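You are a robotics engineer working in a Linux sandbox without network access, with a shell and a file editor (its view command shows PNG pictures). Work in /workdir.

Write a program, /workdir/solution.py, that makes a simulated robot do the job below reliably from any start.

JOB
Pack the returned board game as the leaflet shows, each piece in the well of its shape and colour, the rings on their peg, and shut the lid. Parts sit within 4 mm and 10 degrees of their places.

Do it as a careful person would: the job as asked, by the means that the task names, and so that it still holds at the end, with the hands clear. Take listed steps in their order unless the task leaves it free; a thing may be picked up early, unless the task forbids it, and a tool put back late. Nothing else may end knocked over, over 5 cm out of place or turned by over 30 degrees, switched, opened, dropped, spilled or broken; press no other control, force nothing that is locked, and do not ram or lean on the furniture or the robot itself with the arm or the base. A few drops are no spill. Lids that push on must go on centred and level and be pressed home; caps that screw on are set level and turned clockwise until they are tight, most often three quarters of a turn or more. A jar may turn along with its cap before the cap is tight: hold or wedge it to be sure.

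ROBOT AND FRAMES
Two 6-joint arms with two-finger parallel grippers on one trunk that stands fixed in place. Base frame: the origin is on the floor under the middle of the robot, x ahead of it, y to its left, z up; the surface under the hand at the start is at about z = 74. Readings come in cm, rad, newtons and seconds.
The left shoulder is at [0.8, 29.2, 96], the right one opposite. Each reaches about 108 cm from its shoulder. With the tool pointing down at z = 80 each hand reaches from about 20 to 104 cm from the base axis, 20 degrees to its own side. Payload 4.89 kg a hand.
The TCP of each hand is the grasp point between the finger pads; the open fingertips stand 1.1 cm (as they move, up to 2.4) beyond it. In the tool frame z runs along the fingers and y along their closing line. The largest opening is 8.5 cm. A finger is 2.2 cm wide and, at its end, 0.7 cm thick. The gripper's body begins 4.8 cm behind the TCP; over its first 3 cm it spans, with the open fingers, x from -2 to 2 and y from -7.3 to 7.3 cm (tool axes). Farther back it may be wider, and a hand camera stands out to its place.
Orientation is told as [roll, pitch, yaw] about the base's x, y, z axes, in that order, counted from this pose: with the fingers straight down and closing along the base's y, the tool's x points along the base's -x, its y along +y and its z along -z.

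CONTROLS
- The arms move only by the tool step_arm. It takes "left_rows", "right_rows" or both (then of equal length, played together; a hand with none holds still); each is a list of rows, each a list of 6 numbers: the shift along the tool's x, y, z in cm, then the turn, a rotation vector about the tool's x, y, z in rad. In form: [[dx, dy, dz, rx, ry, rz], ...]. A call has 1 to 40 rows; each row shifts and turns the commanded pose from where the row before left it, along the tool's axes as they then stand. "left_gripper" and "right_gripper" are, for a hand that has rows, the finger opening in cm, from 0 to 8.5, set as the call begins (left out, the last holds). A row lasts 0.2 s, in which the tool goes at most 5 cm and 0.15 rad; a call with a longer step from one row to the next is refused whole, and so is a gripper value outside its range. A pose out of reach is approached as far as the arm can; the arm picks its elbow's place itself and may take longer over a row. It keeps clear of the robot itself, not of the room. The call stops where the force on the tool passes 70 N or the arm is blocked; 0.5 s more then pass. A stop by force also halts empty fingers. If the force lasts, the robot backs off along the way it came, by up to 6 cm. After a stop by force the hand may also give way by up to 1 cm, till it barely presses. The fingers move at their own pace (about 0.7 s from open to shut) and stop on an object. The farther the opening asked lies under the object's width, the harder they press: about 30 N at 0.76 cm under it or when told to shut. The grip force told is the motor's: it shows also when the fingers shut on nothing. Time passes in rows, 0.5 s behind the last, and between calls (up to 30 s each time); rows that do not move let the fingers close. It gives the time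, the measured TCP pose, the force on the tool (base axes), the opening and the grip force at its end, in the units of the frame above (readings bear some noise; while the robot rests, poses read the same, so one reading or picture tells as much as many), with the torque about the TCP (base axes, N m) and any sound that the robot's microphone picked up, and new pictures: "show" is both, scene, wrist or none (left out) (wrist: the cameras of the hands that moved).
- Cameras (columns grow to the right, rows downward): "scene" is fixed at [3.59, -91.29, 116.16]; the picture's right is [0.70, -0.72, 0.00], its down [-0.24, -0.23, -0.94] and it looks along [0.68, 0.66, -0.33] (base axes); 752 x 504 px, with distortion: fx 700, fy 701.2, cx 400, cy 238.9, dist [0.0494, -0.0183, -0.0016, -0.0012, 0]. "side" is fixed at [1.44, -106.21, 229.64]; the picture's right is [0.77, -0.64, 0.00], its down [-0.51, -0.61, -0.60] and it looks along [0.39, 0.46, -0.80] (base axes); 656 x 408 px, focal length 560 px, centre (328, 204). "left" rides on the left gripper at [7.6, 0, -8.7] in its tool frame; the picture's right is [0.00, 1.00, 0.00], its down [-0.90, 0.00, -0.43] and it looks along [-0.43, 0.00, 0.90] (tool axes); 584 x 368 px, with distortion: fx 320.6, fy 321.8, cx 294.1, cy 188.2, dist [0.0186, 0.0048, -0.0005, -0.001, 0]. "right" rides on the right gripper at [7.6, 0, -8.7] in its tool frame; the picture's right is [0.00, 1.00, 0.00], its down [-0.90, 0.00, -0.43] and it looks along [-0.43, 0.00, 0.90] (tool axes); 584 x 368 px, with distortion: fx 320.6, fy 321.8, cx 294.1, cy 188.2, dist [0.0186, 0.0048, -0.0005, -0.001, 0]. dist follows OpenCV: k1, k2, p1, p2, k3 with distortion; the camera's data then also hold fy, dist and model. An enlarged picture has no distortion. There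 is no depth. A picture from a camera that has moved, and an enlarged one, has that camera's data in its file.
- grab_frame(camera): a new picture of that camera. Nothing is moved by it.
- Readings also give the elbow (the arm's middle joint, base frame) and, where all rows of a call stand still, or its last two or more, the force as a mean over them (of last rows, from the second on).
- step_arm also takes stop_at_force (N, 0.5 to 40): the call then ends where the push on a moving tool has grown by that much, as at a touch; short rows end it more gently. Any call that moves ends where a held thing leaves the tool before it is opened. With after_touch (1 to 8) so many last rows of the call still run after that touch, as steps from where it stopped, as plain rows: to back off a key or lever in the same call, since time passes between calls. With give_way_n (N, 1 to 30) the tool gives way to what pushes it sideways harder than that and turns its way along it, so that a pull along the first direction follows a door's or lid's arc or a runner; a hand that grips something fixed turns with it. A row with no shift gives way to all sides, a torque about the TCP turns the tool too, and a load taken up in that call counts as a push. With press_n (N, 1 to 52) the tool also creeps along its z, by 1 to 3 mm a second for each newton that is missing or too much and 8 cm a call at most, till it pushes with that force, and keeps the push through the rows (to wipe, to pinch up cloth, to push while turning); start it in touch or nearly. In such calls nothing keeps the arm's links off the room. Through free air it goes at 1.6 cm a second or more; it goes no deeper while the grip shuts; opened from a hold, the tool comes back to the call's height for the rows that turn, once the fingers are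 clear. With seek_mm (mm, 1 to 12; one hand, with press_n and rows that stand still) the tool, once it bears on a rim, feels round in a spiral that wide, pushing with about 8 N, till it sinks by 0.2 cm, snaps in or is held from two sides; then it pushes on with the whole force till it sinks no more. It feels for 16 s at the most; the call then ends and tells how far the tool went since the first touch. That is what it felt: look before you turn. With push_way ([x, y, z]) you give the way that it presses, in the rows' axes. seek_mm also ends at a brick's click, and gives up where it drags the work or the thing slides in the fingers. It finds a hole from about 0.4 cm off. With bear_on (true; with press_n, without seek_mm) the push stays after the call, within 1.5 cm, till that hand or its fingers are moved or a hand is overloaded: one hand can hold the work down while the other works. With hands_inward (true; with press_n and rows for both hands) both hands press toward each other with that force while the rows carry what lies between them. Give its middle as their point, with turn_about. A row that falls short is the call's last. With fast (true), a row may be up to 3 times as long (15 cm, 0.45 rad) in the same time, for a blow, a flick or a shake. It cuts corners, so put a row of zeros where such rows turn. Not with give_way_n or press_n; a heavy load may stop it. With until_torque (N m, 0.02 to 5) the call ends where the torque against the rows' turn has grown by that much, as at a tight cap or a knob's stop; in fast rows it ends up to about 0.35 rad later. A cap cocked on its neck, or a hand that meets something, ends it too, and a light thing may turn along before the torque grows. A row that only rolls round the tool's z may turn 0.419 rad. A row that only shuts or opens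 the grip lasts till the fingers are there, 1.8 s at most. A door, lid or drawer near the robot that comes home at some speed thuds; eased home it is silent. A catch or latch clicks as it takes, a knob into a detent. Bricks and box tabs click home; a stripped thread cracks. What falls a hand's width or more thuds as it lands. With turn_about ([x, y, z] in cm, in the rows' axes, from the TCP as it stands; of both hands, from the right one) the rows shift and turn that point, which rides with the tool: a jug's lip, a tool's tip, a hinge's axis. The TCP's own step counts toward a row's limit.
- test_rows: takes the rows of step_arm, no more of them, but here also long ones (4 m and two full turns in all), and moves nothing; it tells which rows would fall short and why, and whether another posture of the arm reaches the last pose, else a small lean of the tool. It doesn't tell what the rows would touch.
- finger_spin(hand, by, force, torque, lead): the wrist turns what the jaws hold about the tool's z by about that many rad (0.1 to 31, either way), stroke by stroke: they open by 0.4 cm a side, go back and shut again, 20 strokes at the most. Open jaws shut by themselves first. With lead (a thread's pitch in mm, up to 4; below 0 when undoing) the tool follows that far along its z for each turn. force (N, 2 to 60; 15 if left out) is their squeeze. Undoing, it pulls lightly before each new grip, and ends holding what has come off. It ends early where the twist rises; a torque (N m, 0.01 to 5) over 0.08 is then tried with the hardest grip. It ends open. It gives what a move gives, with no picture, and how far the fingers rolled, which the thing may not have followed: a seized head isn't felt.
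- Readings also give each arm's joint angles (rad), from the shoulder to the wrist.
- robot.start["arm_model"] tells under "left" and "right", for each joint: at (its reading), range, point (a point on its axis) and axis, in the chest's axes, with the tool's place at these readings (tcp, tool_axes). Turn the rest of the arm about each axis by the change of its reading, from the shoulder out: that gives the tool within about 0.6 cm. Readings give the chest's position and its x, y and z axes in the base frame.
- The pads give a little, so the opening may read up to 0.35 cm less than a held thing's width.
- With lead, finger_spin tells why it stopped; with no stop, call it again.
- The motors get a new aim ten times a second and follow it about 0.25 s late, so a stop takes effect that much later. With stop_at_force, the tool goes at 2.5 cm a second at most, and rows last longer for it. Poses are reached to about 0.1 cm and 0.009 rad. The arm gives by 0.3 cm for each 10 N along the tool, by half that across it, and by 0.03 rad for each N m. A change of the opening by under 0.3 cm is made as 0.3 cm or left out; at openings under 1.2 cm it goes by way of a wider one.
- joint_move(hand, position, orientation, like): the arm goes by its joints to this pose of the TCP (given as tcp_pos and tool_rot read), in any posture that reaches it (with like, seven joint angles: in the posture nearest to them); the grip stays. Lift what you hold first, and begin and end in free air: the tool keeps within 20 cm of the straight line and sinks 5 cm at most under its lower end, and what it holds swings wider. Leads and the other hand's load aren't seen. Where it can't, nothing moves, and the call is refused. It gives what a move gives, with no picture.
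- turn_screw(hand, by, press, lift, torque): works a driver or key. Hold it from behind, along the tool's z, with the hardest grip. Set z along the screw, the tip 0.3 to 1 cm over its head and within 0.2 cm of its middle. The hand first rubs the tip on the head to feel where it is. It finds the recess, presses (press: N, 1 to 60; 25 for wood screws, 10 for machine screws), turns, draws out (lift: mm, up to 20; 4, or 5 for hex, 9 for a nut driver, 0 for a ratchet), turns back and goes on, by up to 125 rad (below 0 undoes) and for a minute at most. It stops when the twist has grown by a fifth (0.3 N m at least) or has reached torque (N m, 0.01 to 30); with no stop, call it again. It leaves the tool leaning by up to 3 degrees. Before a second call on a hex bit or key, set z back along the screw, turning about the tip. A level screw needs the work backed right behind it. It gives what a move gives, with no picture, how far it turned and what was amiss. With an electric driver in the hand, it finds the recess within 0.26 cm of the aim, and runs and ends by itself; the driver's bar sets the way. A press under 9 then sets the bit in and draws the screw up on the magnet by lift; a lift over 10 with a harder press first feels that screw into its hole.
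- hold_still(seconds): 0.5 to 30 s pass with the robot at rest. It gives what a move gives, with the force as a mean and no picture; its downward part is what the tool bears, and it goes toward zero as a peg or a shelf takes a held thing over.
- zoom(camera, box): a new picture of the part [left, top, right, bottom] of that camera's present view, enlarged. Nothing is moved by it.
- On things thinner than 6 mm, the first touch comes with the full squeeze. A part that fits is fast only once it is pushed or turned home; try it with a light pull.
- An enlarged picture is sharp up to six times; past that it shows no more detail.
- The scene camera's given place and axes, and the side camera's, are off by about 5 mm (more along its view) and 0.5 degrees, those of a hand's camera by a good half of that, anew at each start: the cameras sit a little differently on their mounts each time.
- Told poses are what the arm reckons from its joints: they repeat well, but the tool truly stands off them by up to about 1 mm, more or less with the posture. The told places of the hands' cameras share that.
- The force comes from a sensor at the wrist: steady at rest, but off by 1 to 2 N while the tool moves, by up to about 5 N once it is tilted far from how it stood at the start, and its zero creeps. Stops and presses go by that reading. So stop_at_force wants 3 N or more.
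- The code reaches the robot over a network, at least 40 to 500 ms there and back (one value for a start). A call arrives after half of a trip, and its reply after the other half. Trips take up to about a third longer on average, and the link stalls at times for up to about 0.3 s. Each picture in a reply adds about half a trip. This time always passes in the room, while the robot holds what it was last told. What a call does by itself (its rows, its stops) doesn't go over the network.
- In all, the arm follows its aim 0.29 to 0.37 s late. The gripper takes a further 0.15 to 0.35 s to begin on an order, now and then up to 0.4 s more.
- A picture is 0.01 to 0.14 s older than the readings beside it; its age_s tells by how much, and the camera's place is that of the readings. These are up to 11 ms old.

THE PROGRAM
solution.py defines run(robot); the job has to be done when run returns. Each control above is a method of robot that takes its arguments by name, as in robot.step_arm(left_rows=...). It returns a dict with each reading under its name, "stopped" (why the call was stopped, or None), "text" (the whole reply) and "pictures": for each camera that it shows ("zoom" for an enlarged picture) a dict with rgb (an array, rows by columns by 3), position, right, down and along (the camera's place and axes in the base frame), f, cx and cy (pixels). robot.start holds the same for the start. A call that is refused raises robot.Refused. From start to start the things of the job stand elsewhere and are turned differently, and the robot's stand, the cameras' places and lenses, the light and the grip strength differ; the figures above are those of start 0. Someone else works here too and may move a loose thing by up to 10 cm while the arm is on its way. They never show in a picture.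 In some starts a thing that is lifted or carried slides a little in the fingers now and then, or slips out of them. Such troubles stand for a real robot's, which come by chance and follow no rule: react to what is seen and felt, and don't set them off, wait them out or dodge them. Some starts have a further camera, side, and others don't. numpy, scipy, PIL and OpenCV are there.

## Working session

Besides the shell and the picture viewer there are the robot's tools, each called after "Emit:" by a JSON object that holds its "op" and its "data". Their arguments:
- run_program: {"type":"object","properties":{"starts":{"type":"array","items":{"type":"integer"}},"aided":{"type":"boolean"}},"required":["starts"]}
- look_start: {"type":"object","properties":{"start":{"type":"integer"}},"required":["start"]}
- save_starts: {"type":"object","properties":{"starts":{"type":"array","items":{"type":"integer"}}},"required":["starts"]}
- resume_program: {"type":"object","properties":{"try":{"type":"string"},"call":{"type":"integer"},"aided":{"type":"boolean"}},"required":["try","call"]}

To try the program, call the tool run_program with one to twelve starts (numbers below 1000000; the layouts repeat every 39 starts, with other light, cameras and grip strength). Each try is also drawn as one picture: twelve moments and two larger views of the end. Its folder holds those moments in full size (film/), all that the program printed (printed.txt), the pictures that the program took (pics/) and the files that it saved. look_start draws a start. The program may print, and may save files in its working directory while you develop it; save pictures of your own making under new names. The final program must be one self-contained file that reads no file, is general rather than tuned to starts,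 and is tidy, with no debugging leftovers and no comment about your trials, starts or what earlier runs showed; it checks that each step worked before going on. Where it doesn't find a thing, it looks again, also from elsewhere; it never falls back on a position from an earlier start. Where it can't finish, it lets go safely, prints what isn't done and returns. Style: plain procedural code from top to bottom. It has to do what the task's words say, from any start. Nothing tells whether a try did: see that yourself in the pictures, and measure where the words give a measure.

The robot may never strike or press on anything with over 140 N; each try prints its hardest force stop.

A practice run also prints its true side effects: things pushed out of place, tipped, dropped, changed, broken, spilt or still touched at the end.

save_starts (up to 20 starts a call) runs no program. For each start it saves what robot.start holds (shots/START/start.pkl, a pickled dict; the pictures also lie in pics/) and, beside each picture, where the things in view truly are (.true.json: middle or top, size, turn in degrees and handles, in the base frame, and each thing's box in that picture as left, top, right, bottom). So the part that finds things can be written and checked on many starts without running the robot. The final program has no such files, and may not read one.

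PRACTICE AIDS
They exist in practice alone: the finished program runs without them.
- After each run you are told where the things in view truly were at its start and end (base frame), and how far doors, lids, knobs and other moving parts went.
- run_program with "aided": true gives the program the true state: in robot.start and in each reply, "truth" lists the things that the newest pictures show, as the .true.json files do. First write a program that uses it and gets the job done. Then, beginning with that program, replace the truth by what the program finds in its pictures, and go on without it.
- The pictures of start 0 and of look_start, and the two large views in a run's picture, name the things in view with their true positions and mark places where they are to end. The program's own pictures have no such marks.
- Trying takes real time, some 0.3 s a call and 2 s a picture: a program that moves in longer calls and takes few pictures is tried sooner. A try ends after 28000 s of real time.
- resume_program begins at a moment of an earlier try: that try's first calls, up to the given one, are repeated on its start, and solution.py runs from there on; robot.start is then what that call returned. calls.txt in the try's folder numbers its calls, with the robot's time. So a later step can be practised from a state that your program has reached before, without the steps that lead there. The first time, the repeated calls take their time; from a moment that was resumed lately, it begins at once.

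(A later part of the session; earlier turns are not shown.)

```bash
cd /workdir; cat src/p1.py src/p2.py src/p3.py
```

```text
"""Pack the board game in the leaflet's order and shut the lid.

Lengths are in cm. A pose is a 4 x 4 matrix. The case's frame lies in the middle of its underside,
with x along the hinge and y toward it; a piece's frame lies in the middle of its foot.
"""
import functools
import itertools

import cv2
import numpy as np
from numpy.linalg import inv, norm
from scipy.ndimage import uniform_filter
from scipy.sparse.csgraph import dijkstra
from scipy.spatial import ConvexHull
from scipy.spatial.transform import Rotation


# ---------------------------------------------------------------- geometry

HANDS = ("left", "right")
UP = np.array([0.0, 0.0, 1.0])
TABLE = 74.0


def pose(place=(0, 0, 0), turn=(0, 0, 0)):
    T = np.eye(4)
    T[:3, :3] = Rotation.from_rotvec(turn).as_matrix()
    T[:3, 3] = place
    return T


def frame(y, z, place):
    T = np.eye(4)
    T[:3] = np.stack([np.cross(y, z), y, z, place], 1)
    return T


def shifted(T, by):
    return pose(by) @ T


def apply(T, points):
    return np.asarray(points, float) @ T[:3, :3].T + T[:3, 3]


def unit(v):
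    return v / np.maximum(norm(v, axis=-1, keepdims=True), 1e-9)


def wrap(angle, period=2 * np.pi):
    return (angle + period / 2) % period - period / 2


def yaw_of(T):
    return np.arctan2(T[1, 0], T[0, 0])


def turn_of(T):
    return Rotation.from_matrix(T[:3, :3]).as_rotvec()


def apart(A, B):
    """The distance and the angle between two poses."""
    return norm(A[:3, 3] - B[:3, 3]), norm(turn_of(inv(A) @ B))


def grid(*axes):
    return np.stack(np.meshgrid(*axes, indexing="ij"), -1).reshape(-1, len(axes)).astype(float)


def polygon(corners, radius):
    t = np.arange(corners) * 2 * np.pi / corners
    return radius * np.stack([np.cos(t), np.sin(t)], 1)


def rectangle(length, width):
    return np.array([[-1, -1], [1, -1], [1, 1], [-1, 1]]) * [length / 2, width / 2]


def grown(outline, by):
    normals = unit(np.roll(outline, -1, 0) - outline) @ [[0, -1], [1, 0]]
    last = np.roll(normals, 1, 0)
    return outline + by * (normals + last) / (1 + (normals * last).sum(1))[:, None]


def prism(outline, *levels):
    return np.array([[x, y, z] for z in levels for x, y in outline], float)


def lathe(*profile):
    return np.vstack([prism(polygon(24, r), z) for r, z in profile])


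def solid(corners):
    """A convex body, as its corners and its bounding planes. A big one also has planes across its edges."""
    hull = ConvexHull(corners)
    corners, planes = hull.points[hull.vertices], np.unique(hull.equations.round(5), axis=0)
    if np.ptp(corners, axis=0).max() > 20:
        ways = unit(np.delete(grid(*[(-1, 0, 1)] * 3), 13, 0))
        planes = np.vstack([planes, np.c_[ways, -(corners @ ways.T).max(0)]])
    return {"corners": corners, "planes": planes}


def placed(body, T):
    normals = body["planes"][:, :3] @ T[:3, :3].T
    return {"corners": apply(T, body["corners"]), "planes": np.c_[normals, body["planes"][:, 3] - normals @ T[:3, 3]]}


def outside(body, points):
    """How far the points lie outside the body, at least; below zero inside it."""
    return (points @ body["planes"][:, :3].T + body["planes"][:, 3]).max(-1)


def hidden(eye, points, bodies, slack=0.0):
    """Which points lie behind one of the bodies, each grown by slack, as seen from the eye."""
    rays = points - eye
    ways = unit(rays)
    result = np.zeros(len(points), bool)
    for body in bodies:
        middle = body["corners"].mean(0) - eye
        radius = norm(body["corners"] - eye - middle, axis=1).max() + 2 * abs(slack)
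        near = np.flatnonzero(middle @ middle - (ways @ middle) ** 2 < radius ** 2)
        if len(near):
            rate = rays[near] @ body["planes"][:, :3].T
            rate = np.where(abs(rate) < 1e-9, 1e-9, rate)
            cut = (slack - body["planes"][:, :3] @ eye - body["planes"][:, 3]) / rate
            enter = np.where(rate < 0, cut, 0).max(1)
            result[near] |= enter < np.where(rate > 0, cut, 1).min(1).clip(max=1)
    return result


def edges_of(corners, step):
    """Points along a convex body's edges. A row holds the point, the edge's way and both faces' normals."""
    hull = ConvexHull(corners)
    rows = []
    for i, triangle in enumerate(hull.simplices):
        for k, j in enumerate(hull.neighbors[i]):
            first, second = hull.equations[[i, j], :3]
            if j > i and first @ second < 0.9999:
                a, b = hull.points[np.delete(triangle, k)]
                count = max(1, int(norm(b - a) / step))
                rows += [np.r_[a + (b - a) * (n + 1) / (count + 1), unit(b - a), first, second] for n in range(count)]
    return np.array(rows)


def skin_of(corners, patch=0.15):
    """Points on a convex body's surface, one for each patch of this area. A row holds the point and the normal."""
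    hull = ConvexHull(corners)
    a, b, c = triangles = hull.points[hull.simplices.T]
    faces = np.searchsorted(np.cumsum(norm(np.cross(b - a, c - a), axis=1) / 2), np.arange(patch / 2, hull.area, patch))
    shares = np.random.default_rng(0).dirichlet([1, 1, 1], len(faces)).T
    return np.c_[(triangles[:, faces] * shares[..., None]).sum(0), hull.equations[faces, :3]]


def line_of(outline, level, step):
    """Points along a level outline. A row holds the point and the line's way."""
    rows = []
    for a, b in zip(outline, np.roll(outline, -1, 0)):
        count = max(1, int(norm(b - a) / step))
        rows += [np.r_[a + (b - a) * (n + 1) / (count + 1), level, unit(b - a), 0] for n in range(count)]
    return np.array(rows)


# ---------------------------------------------------------------- the game

def shape(outline, hulls, group, pinches, endwise=(), bevel=0.0, coloured=(), bare=None, lines=(), tumbles=(),
          rods=(), sure=0.68):
    """A kind of piece, made of convex hulls and thin rods. It looks the same after each turn of its group.

    A pinch is the bearing of the closing line in degrees, the width, the point to take the piece by, how far
    below that point the pads reach, and a cost. Endwise are pinches from foot to top: a width and a point.
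    Coloured are the parts that may show as one patch of its colour, and bare is the space in which it has none.
    Lines are drawn on its top. Tumbles are the rolls, in degrees, by which it may come to lie.
    Sure is the share of its edges that must show in its well for it to count as seen there.
    """
    corners, bodies = np.vstack(hulls), [solid(hull) for hull in [*hulls, *rods]]
    middle = UP * corners[:, 2].max() / 2
    turns = [pose(middle, turn) @ pose(-middle) for turn in Rotation.create_group(group).as_rotvec()]
    skin = np.vstack([skin_of(hull) for hull in [*hulls, *rods]])
    skin = skin[np.min([outside(body, skin[:, :3] + 0.05 * skin[:, 3:]) for body in bodies], 0) > 0]
    return {"outline": outline, "bodies": bodies, "whole": solid(corners), "middle": middle, "turns": turns,
            "ways": sum(T[2, 2] > 0.9 for T in turns), "edges": np.vstack([edges_of(hull, 0.3) for hull in hulls]),
            "fine edges": np.vstack([edges_of(hull, 0.3) for hull in [*hulls, *rods]]),
            "skin": skin, "bare": np.zeros(len(skin), bool) if bare is None else outside(solid(bare), skin[:, :3]) < 0,
            "pinches": [(pose(turn=np.radians(bearing) * UP)[:3, 0], *more) for bearing, *more in pinches]
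            + [(UP, width, point, 0.6, 3) for width, point in endwise],
            "bevel": bevel, "coloured": [corners, *coloured], "lines": lines, "tumbles": tumbles, "sure": sure}


PACK, DIE, ISLAND, TIMER = rectangle(6.4, 1.6), rectangle(1.9, 1.9), polygon(6, 2.1), polygon(6, 1.4)
BOAT = np.array([[-2.6, -1], [0.9, -1], [2.6, 0], [0.9, 1], [-2.6, 1]])
CABIN = rectangle(1.7, 1.2) - [1.15, 0]
SAND = prism(polygon(8, 0.4), 0.9, 1.3), prism(polygon(8, 0.4), 3.1, 3.5)
SHAPES = {
    "die": shape(DIE, [prism(DIE, 0, 1.9)], "O",
                 [(a, 2.59 if a % 90 else 1.9, (0, 0, 1.6), 0.62, 3 if a % 90 else 0) for a in range(0, 180, 45)],
                 bevel=0.12, coloured=[prism(DIE, 1.9)], sure=0.85),
    "card pack": shape(PACK, [prism(PACK, 0, 4.3)], "C2",
                       [(90, 1.6, (x, 0, 3.4), 1.1, abs(x) / 3) for x in (0, -1.8, 1.8)]
                       + [(0, 6.4, (0, 0, 3.4), 1.1, 1.5)], endwise=[(4.3, (x, 0, 2.15)) for x in (0, -1.8, 1.8)],
                       bevel=0.07, coloured=[prism(PACK, 2.5, 4.3)], bare=prism(rectangle(6.38, 2), 0.01, 1.2),
                       tumbles=[90]),
    "boat": shape(BOAT, [prism(BOAT, 0, 1.8), prism(CABIN, 1.8, 2.6)], "C1",
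                  [(90, 2.0, (-0.6, 0, 1.55), 0.6, 0), (0, 5.1, (0, 0, 1.55), 0.6, 3)],
                  endwise=[(1.8, (1.0, 0, 0.9)), (2.6, (-1.15, 0, 1.3))],
                  bevel=0.1, coloured=[prism(BOAT, 0, 1.8)], bare=prism(BOAT, 1.81, 3), tumbles=[90, -90, 180]),
    "sand timer": shape(TIMER, [prism(TIMER, 0, 0.5), prism(TIMER, 3.9, 4.4)], "D6",
                        [(a, 2.42, (0, 0, 3.9), 1.2, 0) for a in (30, 90, 150)]
                        + [(a, 2.75, (0, 0, 3.9), 1.2, 3) for a in (0, 60, 120)], endwise=[(4.4, (0, 0, 2.2))],
                        bevel=0.05, coloured=[prism(TIMER, 4.2, 4.4)], bare=prism(TIMER, 0.49, 3.91), tumbles=[90],
                        rods=[prism(polygon(8, 0.12) + corner, 0.5, 3.9) for corner in polygon(6, 1.17)], sure=0.5),
    "ring": shape(polygon(24, 1.75), [lathe((1.0, 0), (1.76, 0.24), (1.76, 0.74), (1.0, 1.0))], "D24",
                  [(a, 3.5, (0, 0, 0.55), 0.37, 0) for a in range(0, 180, 15)], endwise=[(1.0, (0, 0, 0.5))],
                  bare=prism(polygon(12, 0.68), -1, 2), lines=line_of(polygon(24, 0.68), 0.95, 1)),
    "island": shape(ISLAND, [prism(ISLAND, 0, 1.8)], "C6",
                    [(a, 3.64 if a % 60 else 4.17, (0, 0, 1.55), 0.6, 0 if a % 60 else 3) for a in range(0, 180, 30)],
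                    endwise=[(1.8, (0, 0, 0.9))], bevel=0.1, bare=prism(polygon(12, 1.1), 1, 2),
                    lines=line_of(polygon(24, 1.1), 1.8, 1), tumbles=[90, 180]),
    "beacon": shape(polygon(12, 1.2), [lathe((1.15, 0), (1.15, 1.95), (0.92, 2.85)), lathe((0.96, 3.45), (0.05, 4.2))],
                    "C24", [(a, 2.3, (0, 0, 1.7), 0.72, 0) for a in range(0, 180, 15)], endwise=[(4.2, (0, 0, 2.1))],
                    tumbles=[90]),
}

FLOOR, RIM, WALL, PEG_TOP = 0.6, 1.4, 2.7, 4.4
PEG = np.array([11.6, 4.0])
FLEET = ("red", "blue", "green", "yellow")
PLACES = [{"kind": kind, "colour": colour, "pose": pose(place)} for kind, colour, place in (
    [("die", "white", (x, -7.2, FLOOR)) for x in (5.8, 11.5)]
    + [("card pack", colour, (x, -7.2, FLOOR)) for colour, x in (("purple", -11.0), ("teal", -2.2))]
    + [("boat", colour, (7.7 * n - 11.53, -2.2, FLOOR)) for n, colour in enumerate(FLEET)]
    + [("sand timer", "black", (6.4, 2.8, FLOOR))]
    + [("ring", "orange", (*PEG, FLOOR + n)) for n in range(3)]
    + [("island", "green", (x, 2.8, FLOOR)) for x in (-11.8, -5.2, 1.4)]
    + [("beacon", colour, (6.0 * n - 11.8, 7.6, FLOOR)) for n, colour in enumerate(FLEET)])]
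WELLS = [(place["colour"], SHAPES[place["kind"]]["outline"] + place["pose"][:2, 3])
         for place in PLACES if place["kind"] != "ring"]

OUTER, INNER = rectangle(33.2, 22.2), rectangle(32.1, 21.1)
WALLS = [solid(prism([OUTER[n - 1], OUTER[n], INNER[n], INNER[n - 1]], 0, WALL)) for n in range(4)]
POST = solid(prism(polygon(12, 0.6) + PEG, FLOOR, PEG_TOP))
TRAY = [solid(prism(OUTER, 0, FLOOR))] + [solid(prism(grown(outline, 0.45), FLOOR, RIM)) for _, outline in WELLS]

HINGE = pose((0, 11.4, WALL))
LID_TOP = 3.5
LID = prism(OUTER - [0, 11.4], 0, LID_TOP)
LID_BODIES = [solid(LID), solid(prism(rectangle(3.8, 1.4) - [0, 23.1], 0.7, 1.3))]

# The leaflet's stand with some room round it, from the middle of its foot.
LEAFLET = solid([[x, y, z] for x, z in ((-1.5, 0), (14, 28), (19, 28), (19, 0)) for y in (-22.5, 22.5)])


def stack(room):
    """The two boxes that lie on each other, with this much room round them."""
    box = prism(rectangle(20 + 2 * room, 27 + 2 * room), 0, 5 + room)
    return [box + 5 * UP, apply(pose((0, 0.4, 0), -0.09 * UP), box)]


state = {}


def lid_pose(angle):
    return state["case"] @ HINGE @ pose(turn=(-angle, 0, 0))


def body_of(piece):
    return placed(SHAPES[piece["kind"]]["whole"], piece["pose"])


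def upright(T):
    return T[2, 2] > 0.9


def standing(piece):
    """Whether the piece stands upright on the table."""
    return piece["pose"][2, 2] > 0.999 and abs(piece["pose"][2, 3] - TABLE) < 0.05


def foot(piece, T):
    """The height of the piece's lowest point in this pose."""
    return apply(T, SHAPES[piece["kind"]]["whole"]["corners"])[:, 2].min()


def middle_of(piece):
    return apply(piece["pose"], SHAPES[piece["kind"]]["middle"])


def over_case(points, beyond=0.0):
    return (abs(apply(inv(state["case"]), points)[..., :2]) < OUTER[2] + beyond).all(-1)


def lid_bodies():
    return [placed(body, lid_pose(state["lid"])) for body in LID_BODIES]


def case_bodies(parts):
    return [placed(body, state["case"]) for body in parts]


def things(without=None):
    """What stands on the table, apart from the case's tray and lid."""
    return (state["scenery"] + case_bodies(WALLS + [POST])
            + [body_of(piece) for piece in state["pieces"] if piece is not without])


# ---------------------------------------------------------------- the arms

TOOL_DOWN = np.diag([-1.0, 1.0, -1.0])
EYE = pose((7.6, 0, -8.7), (0, -0.444, 0)) @ pose(turn=(0, 0, np.pi / 2))
WIDEST = 8.5
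CARRY = TABLE + 6.3
LINK_RADII = np.repeat([6.8, 5.0, 5.6, 6.7, 6.3, 6.0, 5.0, 4.7], [7, 9, 1, 1, 1, 1, 1, 8])
BALL = unit(np.delete(grid(*[(-1, 0, 1)] * 3), 13, 0)) * 1.1


def other(hand):
    return HANDS[hand == "left"]


def side(hand):
    return 1 if hand == "left" else -1


def tip(opening):
    """How far the fingertips stand beyond the TCP."""
    return np.sqrt(5.749 ** 2 - (opening / 2 - 0.55) ** 2) - 3.3


@functools.lru_cache(None)
def gripper(opening):
    """The gripper as convex bodies in the tool's frame, and as balls (middle, radius) that cover it."""
    y, z, knuckle = opening / 2, tip(opening), 6.1 + 0.145 * opening
    finger = [(y, z), (y + 0.7, z), (y + 1.3, z - 0.6), (y + 1.3, z - 3.9), (y, z - 3.9)]
    link = [(y, z - 3.9), (y + 1.6, z - 3.9), (y + 3.2, z - 5), (knuckle, -5), (knuckle, -8.5), (3.7, -10), (y, -10)]
    hulls = [np.array([(x, way * a, b) for x in (-half, half) for a, b in profile])
             for profile, half in ((finger, 1.1), (link, 1.9)) for way in (-1, 1)]
    skins = [np.vstack([hull, edges_of(hull, step)[:, :3]]) for hull, step in zip(hulls, (0.6, 0.6, 1.5, 1.5))]
    balls = [np.c_[skin, np.full(len(skin), radius)] for skin, radius in zip(skins, (0, 0, 0.2, 0.2))]
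    balls += [grid([0], [-2, 0, 2], [-7], [2.5]), grid([0], [0], [-9.5, -12.5, -15.5], [4.3]),
              grid([-4], [0], [-9.5, -11.5], [2.4]), grid([5.5, 8.2], [0], [-9.7, -11], [2.4])]
    return [solid(hull) for hull in hulls], np.vstack(balls)


def links(hand, tools):
    """For each tool pose, the middles of balls along the arm, the play left to its reach, and its bearing."""
    base = np.array([6, 42 * side(hand), 96])
    z = tools[:, :3, 2]
    wrist = tools[:, :3, 3] - 24.2 * z
    dx, dy, _ = (wrist - base).T
    bearing = np.arctan2(dy, dx) + side(hand) * np.arcsin(13.4 / np.hypot(dx, dy).clip(14))
    out = np.stack([np.cos(bearing), np.sin(bearing), 0 * bearing], 1)
    inward = side(hand) * np.cross(out, UP)
    axis = unit(np.cross(inward, z)) * side(hand)
    second = wrist - 10 * axis
    first = second - 13.4 * inward
    reach = norm(first - base, axis=1)
    rise = np.arcsin((first - base)[:, 2] / reach) + np.arccos(((reach ** 2 + 269.6) / (85 * reach)).clip(-1, 1))
    elbow = base + 42.5 * (np.cos(rise)[:, None] * out + np.sin(rise)[:, None] * UP)
    spans = ((base + 13.8 * inward, elbow + 13.8 * inward, 7), (elbow, first, 11), (first - 2 * inward, second, 4),
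             (second - 2 * axis, wrist, 4), (wrist - 2 * z, wrist + 5 * z, 3))
    roll = np.arccos((-tools[:, :3, 0] * axis).sum(1).clip(-1, 1))
    play = np.min([81 - reach, reach - 28, 20 * (2.9 - roll), 30 * (0.86 - abs((z * inward).sum(1))),
                   30 * (-z[:, 2] - 0.3)], 0)
    return np.concatenate([np.linspace(a, b, n, axis=1) for a, b, n in spans], 1), play, bearing


def arm_bodies(hand, T, opening):
    middles = links(hand, T[None])[0][0]
    balls = np.split(middles[:, None] + LINK_RADII[:, None, None] * BALL, [7, 18, 22, 26])
    housing = gripper(opening)[1]
    housing = housing[housing[:, 3] > 1]
    balls.append(apply(T, housing[:, None, :3] + housing[:, None, 3:] * BALL))
    return [solid(ball.reshape(-1, 3)) for ball in balls] + [placed(body, T) for body in gripper(opening)[0]]


def clearance(hand, tools, opening, bodies, load=()):
    """For each tool pose, the least gap (2 at most) to the table, to the bodies and to the end of the arm's reach."""
    if len(tools) > 1000:
        return np.concatenate([clearance(hand, half, opening, bodies, load) for half in np.array_split(tools, 2)])
    middles, play, _ = links(hand, tools)
    gaps = play.clip(max=2)
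    live = np.flatnonzero(play > -2)
    balls = np.vstack([gripper(opening)[1]] + [np.r_[point, 0] for point in load])
    points = balls[:, :3] @ tools[live, :3, :3].transpose(0, 2, 1) + tools[live, None, :3, 3]
    points = np.concatenate([points, middles[live]], 1)
    radii = np.r_[balls[:, 3], LINK_RADII]
    gaps[live] = gaps[live].clip(max=(points[..., 2] - radii - TABLE).min(1))
    owner, radii, points = np.repeat(live, len(radii)), np.tile(radii, len(live)), points.reshape(-1, 3).T
    for body in sorted(bodies, key=lambda body: -body["corners"][:, 2].max()):
        low, high = body["corners"].min(0) - 2, body["corners"].max(0) + 2
        keep = points[2] - radii < high[2]
        if not keep.all():
            owner, radii, points = owner[keep], radii[keep], points[:, keep]
        near = np.flatnonzero(abs(points[1] - (low + high)[1] / 2) < (high - low)[1] / 2 + radii)
        near = near[abs(points[0, near] - (low + high)[0] / 2) < (high - low)[0] / 2 + radii[near]]
        np.minimum.at(gaps, owner[near], outside(body, points[:, near].T) - radii[near])
    return gaps


def tools_at(stances):
    """Tool poses from stances. A stance is the place, the lean about x and y, and the yaw."""
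    stances = np.atleast_2d(stances)
    turns = Rotation.from_rotvec(stances[:, 3:] * [1, 1, 0]) * Rotation.from_rotvec(stances[:, 3:] * UP)
    tools = np.tile(np.eye(4), (len(stances), 1, 1))
    tools[:, :3, :3], tools[:, :3, 3] = turns.as_matrix() @ TOOL_DOWN, stances[:, :3]
    return tools


def stances_of(hand, tools):
    """The stances of tool poses, with the yaw counted the way round that the wrist can go."""
    z = tools[:, :3, 2]
    leans = unit(np.cross(z, UP)) * np.arccos(-z[:, 2:].clip(-1, 1))
    flat = Rotation.from_rotvec(-leans).as_matrix() @ tools[:, :3, :3] @ TOOL_DOWN
    bearing = links(hand, tools)[2]
    return np.c_[tools[:, :3, 3], leans[:, :2], bearing + wrap(np.arctan2(flat[:, 1, 0], flat[:, 0, 0]) - bearing)]


def span(a, b):
    """The length of the way between stances, with turns counted at the gripper's radius."""
    return norm((b - a) * [1, 1, 1, 25, 25, 10], axis=-1)


@functools.lru_cache(None)
def home(hand):
    return tools_at([40, 52 * side(hand), 106, 0, 0, 0.4 * side(hand)])[0]


def tool(hand):
    reading = state["reading"]
    T = pose(reading[hand + "_tcp_pos"])
    T[:3, :3] = Rotation.from_euler("xyz", reading[hand + "_tool_rot"]).as_matrix() @ TOOL_DOWN
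    return T


def opening_of(hand):
    return round(float(np.clip(state["reading"][hand + "_opening"], 0, WIDEST)), 1)


def station(hand):
    """Where this hand stays while the other works: at home, unless it holds the lid."""
    return state["lid holders"].get(hand, home(hand))


def obstacles(hand, without=None, short=0.0):
    """All that this arm must keep off. The wells' rims count as so much short of their height."""
    tray = case_bodies(TRAY[:1] + [placed(rim, pose(-short * UP)) for rim in TRAY[1:]])
    return things(without) + tray + lid_bodies() + arm_bodies(other(hand), station(other(hand)), WIDEST)


def play_rows(hand, tools, opening=None, **options):
    """Take the tool through these poses, a row each. Tells whether it went all the way."""
    if opening is not None:
        options[hand + "_gripper"] = float(np.clip(opening, 0, WIDEST))
    for first in range(0, len(tools), 40):
        poses = [tool(hand), *tools[first:first + 40]]
        steps = [inv(a) @ b for a, b in zip(poses, poses[1:])]
        options[hand + "_rows"] = [np.r_[step[:3, 3], turn_of(step)].round(5).tolist() for step in steps]
        try:
            state["reading"] = state["robot"].step_arm(**options)
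        except state["robot"].Refused as refusal:
            print(f"A move was refused: {refusal}")
            return False
        if state["load"][hand]:
            state["load"][hand]["pose"] = tool(hand) @ inv(state["load"][hand]["grasp"])
        if state["reading"]["stopped"] or "leant on" in state["reading"]["text"]:
            return False
    return True


def glide(hand, goal, pace=3.5, **options):
    """A straight move that starts and ends softly; pace is the longest row."""
    a, b = stances_of(hand, np.array([tool(hand), goal]))
    rows = int(1.6 * max(norm(b[:3] - a[:3]) / pace, norm(b[3:] - a[3:]) / 0.12)) + 2
    shares = np.r_[(1 - np.cos(np.arange(1, rows + 1) * np.pi / rows)) / 2, 1]
    return play_rows(hand, tools_at(a + shares[:, None] * (b - a)), **options)


def set_fingers(hand, opening):
    play_rows(hand, [tool(hand)] * 5, opening)


def risk(stances):
    """How much worse than a low carry over the bare table it is to lose a load here."""
    places = stances[..., :3]
    return (1 + 0.1 * (places[..., 2] - CARRY - 3).clip(0) + 2 * over_case(places)
            + (outside(state["top"], places) + 8).clip(0, 12))


def route(hand, start, goal, opening, bodies, load=()):
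    """Tool poses that lead clear of the bodies to the goal, by a safe way for a load; None if none are found."""
    ends = np.array([start, goal])
    gaps = clearance(hand, ends, opening, bodies, load) - 0.15
    if gaps[1] < -0.6:
        return None

    def free(stances):
        eased = np.minimum(gaps[0] + 0.05 * (1 - 3 * min(gaps[0], 0)) * span(a, stances),
                           gaps[1] + 0.05 * span(b, stances))
        return clearance(hand, tools_at(stances), opening, bodies, load) > eased.clip(max=0.8)

    nodes = a, b = stances_of(hand, ends)
    dice = np.random.default_rng(0)
    for count in (0, 45, 70):
        if count:
            more = a + dice.choice([0, 0.25, 0.5, 0.75, 1], (400, 1)) * (b - a)
            more += dice.random((400, 1)) * dice.normal(size=more.shape) * [20, 20, 0, 0.3, 0.3, 0.4]
            more[:, 2] += 30 * (dice.random(400) * 1.5 - 0.5).clip(0) ** 1.5
            more = np.vstack([[end + [0, 0, rise, 0, 0, 0] for end in (a, b) for rise in (4, 12, 20, 26)], more])
            more = more[(more[:, 0] > 36) & (more[:, 2] < 118) & (more[:, 1] * side(hand) > -45)]
            nodes = np.vstack([nodes, more[free(more)][:count]])
        i, j = np.triu_indices(len(nodes), 1)
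        for share in (0.5, 0.25, 0.75):
            keep = free(nodes[i] + share * (nodes[j] - nodes[i])) if len(i) else []
            i, j = i[keep], j[keep]
        costs = np.full((len(nodes),) * 2, np.inf)
        costs[i, j] = costs[j, i] = 3 + span(nodes[i], nodes[j]) * (
            risk(np.linspace(nodes[i], nodes[j], 7)).mean(0) if len(load) else 1)
        passed = set()
        for _ in range(150):
            before = dijkstra(costs, indices=1, return_predecessors=True)[1]
            if before[0] < 0:
                break
            chain = [0]
            while chain[-1] != 1:
                chain.append(before[chain[-1]])
            for i, j in set(zip(chain, chain[1:])) - passed:
                if not free(np.linspace(nodes[i], nodes[j], int(span(nodes[i], nodes[j]) / 1.2) + 2)).all():
                    costs[i, j] = costs[j, i] = np.inf
                    break
                passed.add((i, j))
            else:
                return list(tools_at(nodes[chain[1:]]))
    return None


def go(hand, goal, opening=None):
    """Go to the goal round all obstacles, with the other arm out of the way. Tells whether it got there."""
    mate = other(hand)
    if apart(tool(mate), station(mate))[0] > 2 and not travel(
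            mate, home(mate), things() + case_bodies(TRAY) + lid_bodies() + arm_bodies(hand, tool(hand), WIDEST)):
        return False
    return travel(hand, goal, obstacles(hand, state["load"][hand]), opening)


def travel(hand, goal, bodies, opening=None):
    width, load = max(opening_of(hand), round(opening or 0, 1)), state["load"][hand]
    corners = apply(inv(tool(hand)), body_of(load)["corners"]) if load else ()
    way = route(hand, tool(hand), goal, width, bodies, corners)
    return way is not None and all(glide(hand, T, opening=opening) for T in way) and apart(tool(hand), goal)[0] < 1
```

```bash
cd /workdir; cat src/p4a.py
```

```text
# ---------------------------------------------------------------- pictures

# The range of hue, and the least purity where the colour is light and where it is dark.
HUES = {"red": (-25, 12, 0.3, 0.35), "orange": (12, 37, 0.36, 0.55), "yellow": (37, 68, 0.39, 0.62),
        "green": (85, 151, 0.22, 0.25), "teal": (149, 203, 0.22, 0.25), "blue": (203, 243, 0.3, 0.3),
        "purple": (248, 310, 0.22, 0.22)}


def told_mount(hand):
    """The camera's pose in the tool's frame, as it is told at the start."""
    shot = state["robot"].start["pictures"][hand]
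    return inv(tool(hand)) @ frame(unit(np.array(shot["down"])), unit(np.array(shot["along"])), shot["position"])


def view_of(shot, hand):
    """A picture of a hand's camera, with the parts of the robot that may hide things in it."""
    screens = [placed(body, tool(hand)) for body in gripper(opening_of(hand))[0]]
    return {"hand": hand, "lens": shot, "tool": tool(hand), "size": np.array(shot["rgb"].shape[1::-1]),
            "rgb": cv2.GaussianBlur(shot["rgb"].astype(np.float32), (0, 0), 0.8),
            "screens": screens + arm_bodies(other(hand), tool(other(hand)), WIDEST)[1:]}


def camera(view):
    return view["tool"] @ state["mount"][view["hand"]]


def pixels(view, points):
    """Where points that are given in the camera's frame show in the picture."""
    lens = view["lens"]
    k1, k2, p1, p2, k3 = lens.get("dist", [0] * 5)
    depth = np.maximum(points[..., 2], 0.1)
    x, y = points[..., 0] / depth, points[..., 1] / depth
    r = np.minimum(x * x + y * y, 3)
    gain = 1 + k1 * r + k2 * r ** 2 + k3 * r ** 3
    return np.stack([lens["cx"] + lens["f"] * (x * gain + 2 * p1 * x * y + p2 * (r + 2 * x * x)),
                     lens["cy"] + lens.get("fy", lens["f"]) * (y * gain + 2 * p2 * x * y + p1 * (r + 2 * y * y))], -1)


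def project(view, points):
    return pixels(view, apply(inv(camera(view)), points))


def ground(view, spot, level):
    """The point at this height that a pixel shows."""
    lens = view["lens"]
    ray = np.array([0.0, 0.0, 1.0])
    for _ in range(4):
        ray[:2] += (spot - pixels(view, ray)) / lens["f"]
    eye, ray = camera(view)[:3, 3], camera(view)[:3, :3] @ ray
    return eye + ray * (level - eye[2]) / min(ray[2], -0.05)


def in_sight(view, points, bodies=(), border=4):
    spots, eye = project(view, points), camera(view)[:3, 3]
    seen = ((spots > border) & (spots < view["size"] - border)).all(1)
    seen[seen] = ~hidden(eye, points[seen], view["screens"], 0.12) & ~hidden(eye, points[seen], bodies)
    return seen


def sample(image, spots):
    spots = np.float32(spots)
    return cv2.remap(image, spots[..., 0], spots[..., 1], cv2.INTER_LINEAR, borderMode=cv2.BORDER_REPLICATE)


def table_tint(views):
    """The colour that this camera gives to a grey as light as the table, which is beige."""
    points = grid(np.arange(58, 100), np.arange(-55, 50), [TABLE])
    rgb = np.vstack([sample(view["rgb"], project(view, points[in_sight(view, points)])[None])[0] for view in views])
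    return np.median(rgb[rgb[:, 1] > np.percentile(rgb[:, 1], 45)], 0) / np.float32([1, 0.975, 0.83])


def disc(size):
    return cv2.getStructuringElement(cv2.MORPH_ELLIPSE, (size, size))


def colours(view):
    """A mask of the picture for each colour."""
    if "masks" not in view:
        rgb = view["rgb"] / state["tint"][view["hand"]]
        (hue, purity, light), white = cv2.split(cv2.cvtColor(rgb, cv2.COLOR_RGB2HSV)), rgb.min(2)
        masks = {name: ((hue - low) % 360 < high - low) & (purity > np.where(light > 0.8, pale, dark)) & (light > 0.08)
                 for name, (low, high, pale, dark) in HUES.items()}
        masks["table"] = (abs(hue - 52) < 25) & (purity > 0.1) & (purity < 0.47 - 0.13 * light) & (light > 0.12)
        masks["grey"] = (purity < 0.13) | (abs(hue - 52) < 35) & (purity < 0.3)
        masks["wood"] = rgb[..., 0] > np.maximum(1.12 * rgb[..., 1], 1.25 * rgb[..., 2] + 0.01)
        masks["lit table"] = masks["table"] & (light > 0.72)
        light = light * (cv2.blur(np.float32(masks["table"]), (61, 61)) + 0.01) / (
            cv2.blur(light * masks["table"], (61, 61)) + 0.01)
        masks["pale"] = (purity < 0.11) & (light > 0.7)
        masks["white"] = (purity < 0.13) & (light > 1.14)
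        masks["black"] = (light < 0.78) & (purity < 0.25) & (0.92 * rgb[..., :2].max(2) < rgb[..., 2] + 0.005)
        masks["dark"] = masks["black"] | (light < 0.55)
        around = cv2.medianBlur(np.uint8(120 * white.clip(max=2)), 91) / 120
        masks["light"] = masks["grey"] & (white > 1.3 * around + 0.03)
        ridges = np.uint8(masks["grey"] & (cv2.morphologyEx(white, cv2.MORPH_TOPHAT, disc(7)) > 0.12))
        masks["posts"] = cv2.morphologyEx(ridges, cv2.MORPH_CLOSE, disc(15)) > 0
        sand = np.uint8((abs(hue - 46) < 9) & (abs(purity - 0.35) < 0.12) & (white > 0.2))
        masks["sand"] = cv2.morphologyEx(sand, cv2.MORPH_OPEN, disc(3)) > 0
        view["masks"] = masks
    return view["masks"]


def edge_offsets(view, spots, normals, reach, signs):
    """How far along the normals the nearest strong edges lie, and how strong they are.

    A sign other than zero tells on which side the edge is lighter.
    """
    steps = np.arange(-reach - 1, reach + 1.01, 0.5)
    lines = spots[:, None] + steps[:, None] * normals[:, None]
    profile = sum(sample(view["rgb"], lines + aside * normals[:, None, ::-1] * [-1, 1]) for aside in (-1.5, 0, 1.5)) / 3
    change, steps = profile[:, 2:] - profile[:, :-2], steps[2:-2]
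    slope = np.where(signs[:, None] == 0, norm(change, axis=2), (change.sum(2) * signs[:, None] / 1.73).clip(0))
    before, here, after = slope[:, :-2], slope[:, 1:-1], slope[:, 2:]
    merit = np.where((here >= before) & (here > after), here * np.exp(-(steps / reach) ** 2), 0)
    best = np.arange(len(spots)), merit.argmax(1)
    shift = 0.25 * (before - after)[best] / np.minimum((before - 2 * here + after)[best], -1e-6)
    return steps[best[1]] + shift.clip(-0.5, 0.5), np.where(merit[best] > 0, here[best], 0)


def refine(views, T, marks, spread, reaches, axes=None, mount_spread=(0,) * 6):
    """Fit a body's pose to the edges in the views, and with mount_spread the camera's seat too.

    marks(view, pose) gives the visible edge points in the body's frame: point, way, sign and weight.
    The spreads tell how far the pose may be off along and about the axes; each reach is one round of search.
    Returns the pose, the seat's change and the share of the points that lie on an edge.
    """
    axes = T if axes is None else axes
    spread = np.r_[spread, mount_spread]
    free = np.flatnonzero(spread)
    x = np.zeros(12)

    def guess(x):
        return axes @ pose(x[:3], x[3:6]) @ inv(axes) @ T, pose(x[6:9], x[9:])

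    def misfit(x):
        body, seat = guess(x)
        return np.concatenate([((pixels(view, apply(inv(camera(view) @ seat) @ body, points)) - spots) * normals).sum(1)
                               for view, points, spots, normals, _ in matches])

    for reach in reaches:
        body, seat = guess(x)
        matches, count = [], 0
        for view in views:
            rows = marks(view, body)
            if len(rows) > 3:
                M = inv(camera(view) @ seat) @ body
                points = apply(M, rows[:, :3])
                spots = pixels(view, points)
                normals = unit(pixels(view, apply(M, rows[:, :3] + 0.01 * rows[:, 3:6])) - spots) @ [[0, 1], [-1, 0]]
                width = max(2, round(reach * view["lens"]["f"] / np.median(points[:, 2])))
                offsets, strength = edge_offsets(view, spots, normals, width, rows[:, 6])
                good = strength > 3
                matches.append((view, rows[good, :3], (spots + offsets[:, None] * normals)[good], normals[good],
                                rows[good, 7] * (strength[good] / 12).clip(max=1)))
                count += rows[:, 7].sum()
        weights = np.concatenate([[]] + [match[4] for match in matches])
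        if len(weights) < 8:
            return T, np.eye(4), 0.0
        errors = misfit(x)
        slopes = np.transpose([(misfit(x + 0.01 * spread * np.eye(12)[n]) - errors) / 0.01 for n in free])
        step = np.zeros(len(free))
        for scale in np.geomspace(width, max(0.6, width / 6), 6):
            weighted = slopes.T * weights / (1 + ((errors + slopes @ step) / scale) ** 2)
            step = -np.linalg.solve(weighted @ slopes + np.eye(len(free)), weighted @ errors + x[free] / spread[free])
        x[free] += step * spread[free]
    return *guess(x), np.sqrt(weights.clip(max=1))[abs(misfit(x)) < 1].sum() / count


def case_lines():
    """The case's edges: point, way, sign, how steeply the side at it must face the eye, which side that is,
    and how many pixels a cm it takes to make them out."""
    lines = [(line_of(INNER, WALL, 1.2), 1, -99, -1, 0), (line_of(OUTER, WALL, 1.2), 0, -99, 1, 0),
             (line_of(polygon(24, 1.75) + PEG, FLOOR, 1), -1, -99, 1, 0)]
    for _, outline in WELLS:
        inner, outer = grown(outline, 0.2), grown(outline, 0.45)
        lines += [(line_of(outline, FLOOR, 0.5), -1, -0.1, -1, 0), (line_of(inner, RIM, 0.5), 1, 0.15, -1, 13),
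                  (line_of(outer, RIM, 0.5), -1, 0.15, 1, 13), (line_of(outer, FLOOR, 0.5), 1, 0.15, 1, 13)]
    rows = np.vstack([np.c_[line, np.tile(more, (len(line), 1))] for line, *more in lines])
    return rows[rows[:, 1] < 11]


CASE_LINES = case_lines()


def case_marks(view, T):
    rows = CASE_LINES
    rays = apply(inv(T), camera(view)[:3, 3]) - rows[:, :3]
    facing = (np.cross(rows[:, 3:6], UP) * rays).sum(1) * rows[:, 8] / rays[:, 2]
    rows = rows[(facing > rows[:, 7]) & (view["lens"]["f"] / norm(rays, axis=1) > rows[:, 9])]
    points = apply(T, rows[:, :3] + 0.03 * UP)
    seen = in_sight(view, points, case_bodies(WALLS + [POST]) + lid_bodies(), 10)
    seen &= ~hidden(camera(view)[:3, 3], points, [body_of(piece) for piece in state["pieces"]], 0.25)
    return np.c_[rows[:, :7], np.ones(len(rows))][seen]


def box_marks(hulls, bodies, up_to=99):
    """The marks of a few big boxes that stand among these bodies: their edges, up to this y."""
    rows, own = np.vstack([edges_of(hull, 1.2) for hull in hulls]), [solid(hull) for hull in hulls]
    rows = np.c_[rows[:, :6], np.zeros(len(rows)), np.ones(len(rows))][rows[:, 1] < up_to]

    def marks(view, T):
        seen = ~hidden(apply(inv(T), camera(view)[:3, 3]), rows[:, :3], own, -0.03)
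        return rows[seen & in_sight(view, apply(T, rows[:, :3]), bodies)]

    return marks


def piece_marks(kind, bodies):
    """The marks of a kind of piece that stands among these bodies: its outline, its creases and its print."""
    form = SHAPES[kind]

    def marks(view, T):
        eye = apply(inv(T), camera(view)[:3, 3])
        points, ways, first, second = np.split(form["fine edges" if norm(eye) < 35 else "edges"], 4, 1)
        rays = unit(eye - points)
        a, b, bend = (first * rays).sum(1), (second * rays).sum(1), (first * second).sum(1)
        outline = a * b < 0
        across = unit(np.cross(ways, rays))
        across *= np.sign((across * (first + second)).sum(1))[:, None]
        across = np.where(outline[:, None], across, unit(first + second))
        rounded = points + form["bevel"] * (across - (first + second) / (1 + bend)[:, None])
        seen = (outline | (a > 0.1) & (b > 0.1) & (bend < 0.7)) & ~hidden(eye, points, form["bodies"], -0.03)
        rows = np.c_[rounded, ways, 0 * a, np.where(outline, 1, 0.3)][seen]
        if len(form["lines"]) and unit(eye - form["middle"])[2] > 0.6:
            rows = np.vstack([rows, np.c_[form["lines"], np.tile([0, 1], (len(form["lines"]), 1))]])
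        return rows[in_sight(view, apply(T, rows[:, :3]), bodies)]

    return marks


def colour_maps(views, level, names, bodies=()):
    """A grid of points at this height, half a cm apart, and for each colour the share of views that show it there."""
    xs, ys = np.meshgrid(np.arange(34, 140, 0.5), np.arange(-95, 80, 0.5))
    cells = np.stack([xs, ys, np.full(xs.shape, level)], -1)
    votes = {name: np.zeros(xs.shape, np.float32) for name in names}
    looks = np.full(xs.shape, 0.1, np.float32)
    for view in views:
        seen = in_sight(view, cells.reshape(-1, 3), bodies).reshape(xs.shape)
        spots = project(view, cells)
        looks += seen
        for name in votes:
            votes[name] += seen * sample(np.float32(colours(view)[name]), spots)
    return cells, {name: votes[name] / looks for name in votes}


def find_top(views):
    """The space above the table's top."""
    cells, shares = colour_maps(views, TABLE, ["lit table"], lid_bodies())
    mask = cv2.morphologyEx(np.uint8(shares["lit table"] > 0.6), cv2.MORPH_OPEN, np.ones((9, 9)))
    _, labels, parts, _ = cv2.connectedComponentsWithStats(mask)
    outline = np.vstack([cells[(labels > 0) & (parts[labels, cv2.CC_STAT_AREA] > 1600), :2],
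                         apply(state["case"], prism(OUTER, 0))[:, :2]])
    (front, right), (_, left) = outline.min(0), outline.max(0)
    return solid(prism(rectangle(70, left - right) + [front + 35, (left + right) / 2], 0, 200))


def find_print(views, level, patches, window, yaws, bodies=()):
    """How well, and where on the table, a flat pattern of coloured patches matches the views."""
    cells, shares = colour_maps(views, level, {name for name, _ in patches}, bodies)
    half = int(2 * norm(window, axis=1).max()) + 1

    def drawn(outlines, yaw):
        canvas = np.zeros((2 * half + 1,) * 2, np.float32)
        for outline in outlines:
            corners = 2 * outline @ pose(turn=yaw * UP)[:2, :2].T + half
            cv2.fillConvexPoly(canvas, np.int32(16 * corners), 1, cv2.LINE_8, 4)
        return canvas

    results = []
    for yaw in yaws:
        match = 0
        for name in shares:
            inside = drawn([outline for colour, outline in patches if colour == name], yaw)
            rest = drawn([window], yaw) * (1 - inside)
            kernel = inside / inside.sum() - rest / rest.sum()
            match = match + cv2.filter2D(shares[name], -1, kernel, borderType=cv2.BORDER_CONSTANT)
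        best = cells.reshape(-1, 3)[match.argmax()]
        results.append((match.max() / len(shares), pose((*best[:2], TABLE), yaw * UP)))
    return max(results, key=lambda result: result[0])


ON_TABLE = (1, 1, 0, 0, 0, 0.3)
STANDING = (0.3, 0.3, 0, 0, 0, 0.15)
IN_WELL = (0.15, 0.15, 0, 0, 0, 0.08)
ANY_WAY = (0.25, 0.25, 0.25, 0.12, 0.12, 0.12)


def find_case(views):
    """Find the case by its wells' colours. Tells how well they match."""
    patches = [(colour, outline) for colour, outline in WELLS if colour not in ("white", "black")]
    match, state["case"] = find_print(views, TABLE + 1, patches, INNER, np.radians(np.arange(0, 360, 4)))
    state["case"] = refine(views, state["case"], case_marks, ON_TABLE, (1.2, 0.8, 0.5, 0.3))[0]
    return match


def measure_lid(views, angles):
    """The angle at which the lid's edges fit the views best, and the share of them that fit."""
    marks = box_marks([LID], state["scenery"], -2)
    fits = [refine(views, lid_pose(angle), marks, (0, 0, 0, 0.1, 0, 0), (1.5, 0.7, 0.4)) for angle in angles]
    T, _, support = max(fits, key=lambda fit: fit[2])
    return -turn_of(inv(lid_pose(0)) @ T)[0], support


def find_scenery(views):
    """The leaflet by its white foot, and the stack of boxes by the print on top and then by its edges."""
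    yaws, bodies = np.radians(np.arange(-30, 31, 2)), lid_bodies() + case_bodies(WALLS + TRAY[:1])
    strip = [("pale", rectangle(2.5, 42) + [1.25, 0])]
    top = [("teal", rectangle(20, 6) + [0, 10.3]), ("teal", rectangle(20, 4) - [0, 11.3]),
           ("green", rectangle(18.4, 6.4) - [0, 5.8])]
    match, T = find_print(views, TABLE, strip, rectangle(6.5, 52) - [0.75, 0], yaws, bodies)
    found = [placed(LEAFLET, T)] if match > 0.35 else []
    match, T = find_print(views, TABLE + 10, top, rectangle(26, 33), yaws, bodies)
    if match > 0.35:
        marks = box_marks(stack(0), bodies + found)
        fitted, _, support = max((refine(views, T @ pose((x, 0, 0), yaw * UP), marks, ON_TABLE, (1.5, 1, 0.6, 0.4))
                                  for x, yaw in grid((-2, 0, 2, 4), (-0.06, 0.06))), key=lambda fit: fit[2])
        print("   stack", round(support, 2), T[:2, 3], fitted[:2, 3].round(1), round(yaw_of(fitted), 2))  # DEV
        T, room = (fitted, 0.3) if support > 0.55 else (T, 2)
        found += [placed(solid(box), T) for box in stack(room)]
    return found


def calibrate(hand, views):
    """Find how this hand's camera truly sits, from its views of the case."""
    case, seat, support = refine(views, state["case"], case_marks, ON_TABLE, (0.8, 0.5, 0.3, 0.2, 0.15),
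                                 mount_spread=(0.15, 0.15, 0.15, 0.002, 0.002, 0.002))
    if support > 0.4:
        state["case"], state["mount"][hand] = case, state["mount"][hand] @ seat


def rest_poses(kind, fallen):
    """The ways in which a piece can lie on a level surface, round the origin."""
    form = SHAPES[kind]
    poses = []
    for roll in (0, *form["tumbles"]) if fallen else (0,):
        T, ways = pose(turn=(np.radians(roll), 0, 0)), 1 if roll % 180 else form["ways"]
        T = shifted(T, -apply(T, form["middle"]) * [1, 1, 0] - UP * apply(T, form["whole"]["corners"])[:, 2].min())
        poses += [pose(turn=yaw * UP) @ T for yaw in np.arange(0, 2 * np.pi / ways - 0.01, np.pi / 12)]
    return poses


def outline_of(view, corners):
    return cv2.convexHull(np.float32(project(view, corners)))


def painted(view, bodies):
    """A mask of the picture where these bodies show."""
    mask = np.zeros(view["rgb"].shape[:2], np.uint8)
    for body in bodies:
        if apply(inv(camera(view)), body["corners"])[:, 2].min() > 0.5:
            corners = np.int32(outline_of(view, body["corners"]).clip(-9999, 9999))
            cv2.fillConvexPoly(mask, corners, 1)
            cv2.polylines(mask, [corners], True, 1, 3)
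    return mask > 0


def overlap(a, b):
    shared = cv2.intersectConvexConvex(a, b)[0]
    return shared / max(cv2.contourArea(a) + cv2.contourArea(b) - shared, 1)


def match_blob(view, blob, kind, fallen):
    """The pose in which this kind of piece explains a patch of colour best, and how well."""
    form = SHAPES[kind]
    moments = cv2.moments(blob)
    centre = np.array([moments["m10"], moments["m01"]]) / moments["m00"]
    trials = []
    for T, coloured in itertools.product(rest_poses(kind, fallen), form["coloured"]):
        height = apply(T, coloured).mean(0)[2]
        start = ground(view, centre, TABLE + height)
        T = shifted(T, start - UP * height)
        own = cv2.moments(outline_of(view, apply(T, coloured)))
        if not 0.5 < moments["m00"] / max(own["m00"], 1) < 1.8:
            continue
        T = shifted(T, start - ground(view, np.array([own["m10"], own["m01"]]) / own["m00"], TABLE + height))
        trials.append((overlap(blob, outline_of(view, apply(T, coloured))), T, coloured))
    best = 0, None
    for fit, T, coloured in sorted(trials, key=lambda trial: -trial[0])[:4 if form["ways"] < 4 or fallen else 2]:
        if fit > 0.55:
            T, _, support = refine([view], T, piece_marks(kind, lid_bodies() + case_bodies(WALLS)),
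                                   STANDING, (0.5, 0.3, 0.2), pose(apply(T, form["middle"])))
            fit = support * overlap(blob, outline_of(view, apply(T, coloured))) * (1 if upright(T) else 0.8)
            best = max(best, (fit, T), key=lambda pair: pair[0])
    return best


def sightings(view, colour, fallen=False):
    """The loose pieces of this colour that the view shows."""
    eye = camera(view)[:3, 3]
    alike = view["screens"][:4] + (case_bodies(WALLS) + lid_bodies() if colour in ("orange", "black") else [])
    mask = np.uint8(colours(view)[colour] & ~painted(view, alike))
    gap = int(0.8 * view["lens"]["f"] / (eye[2] - TABLE)) | 1
    mask = cv2.morphologyEx(mask, cv2.MORPH_OPEN, np.ones((2, 2)))
    mask = cv2.morphologyEx(mask, cv2.MORPH_CLOSE, disc(gap))
    found = []
    for contour in cv2.findContours(mask, cv2.RETR_EXTERNAL, cv2.CHAIN_APPROX_SIMPLE)[0]:
        blob = np.float32(cv2.convexHull(contour))
        spot = ground(view, blob[:, 0].mean(0), TABLE + 1)
        scale = view["lens"]["f"] / norm(spot - eye)
        if (scale < 4 or not 1.5 < cv2.contourArea(blob) / scale ** 2 < 45 or over_case(spot)
                or hidden(eye, spot[None], state["scenery"])[0] or hidden(eye, spot[None], lid_bodies(), -1.5)[0]):
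            continue
        around = blob[:, 0] + unit(blob[:, 0] - blob[:, 0].mean(0)) * 0.7 * scale
        if sample(np.float32(colours(view)["table"]), around[None]).mean() < 0.4:
            continue
        kinds = sorted({place["kind"] for place in PLACES if place["colour"] == colour})
        (score, T), kind = max(((match_blob(view, blob, kind, fallen), kind) for kind in kinds),
                               key=lambda pair: pair[0][0])
        if score > 0.38:
            found.append({"kind": kind, "colour": colour, "pose": T, "score": score, "place": None, "scale": scale})
    return found
```

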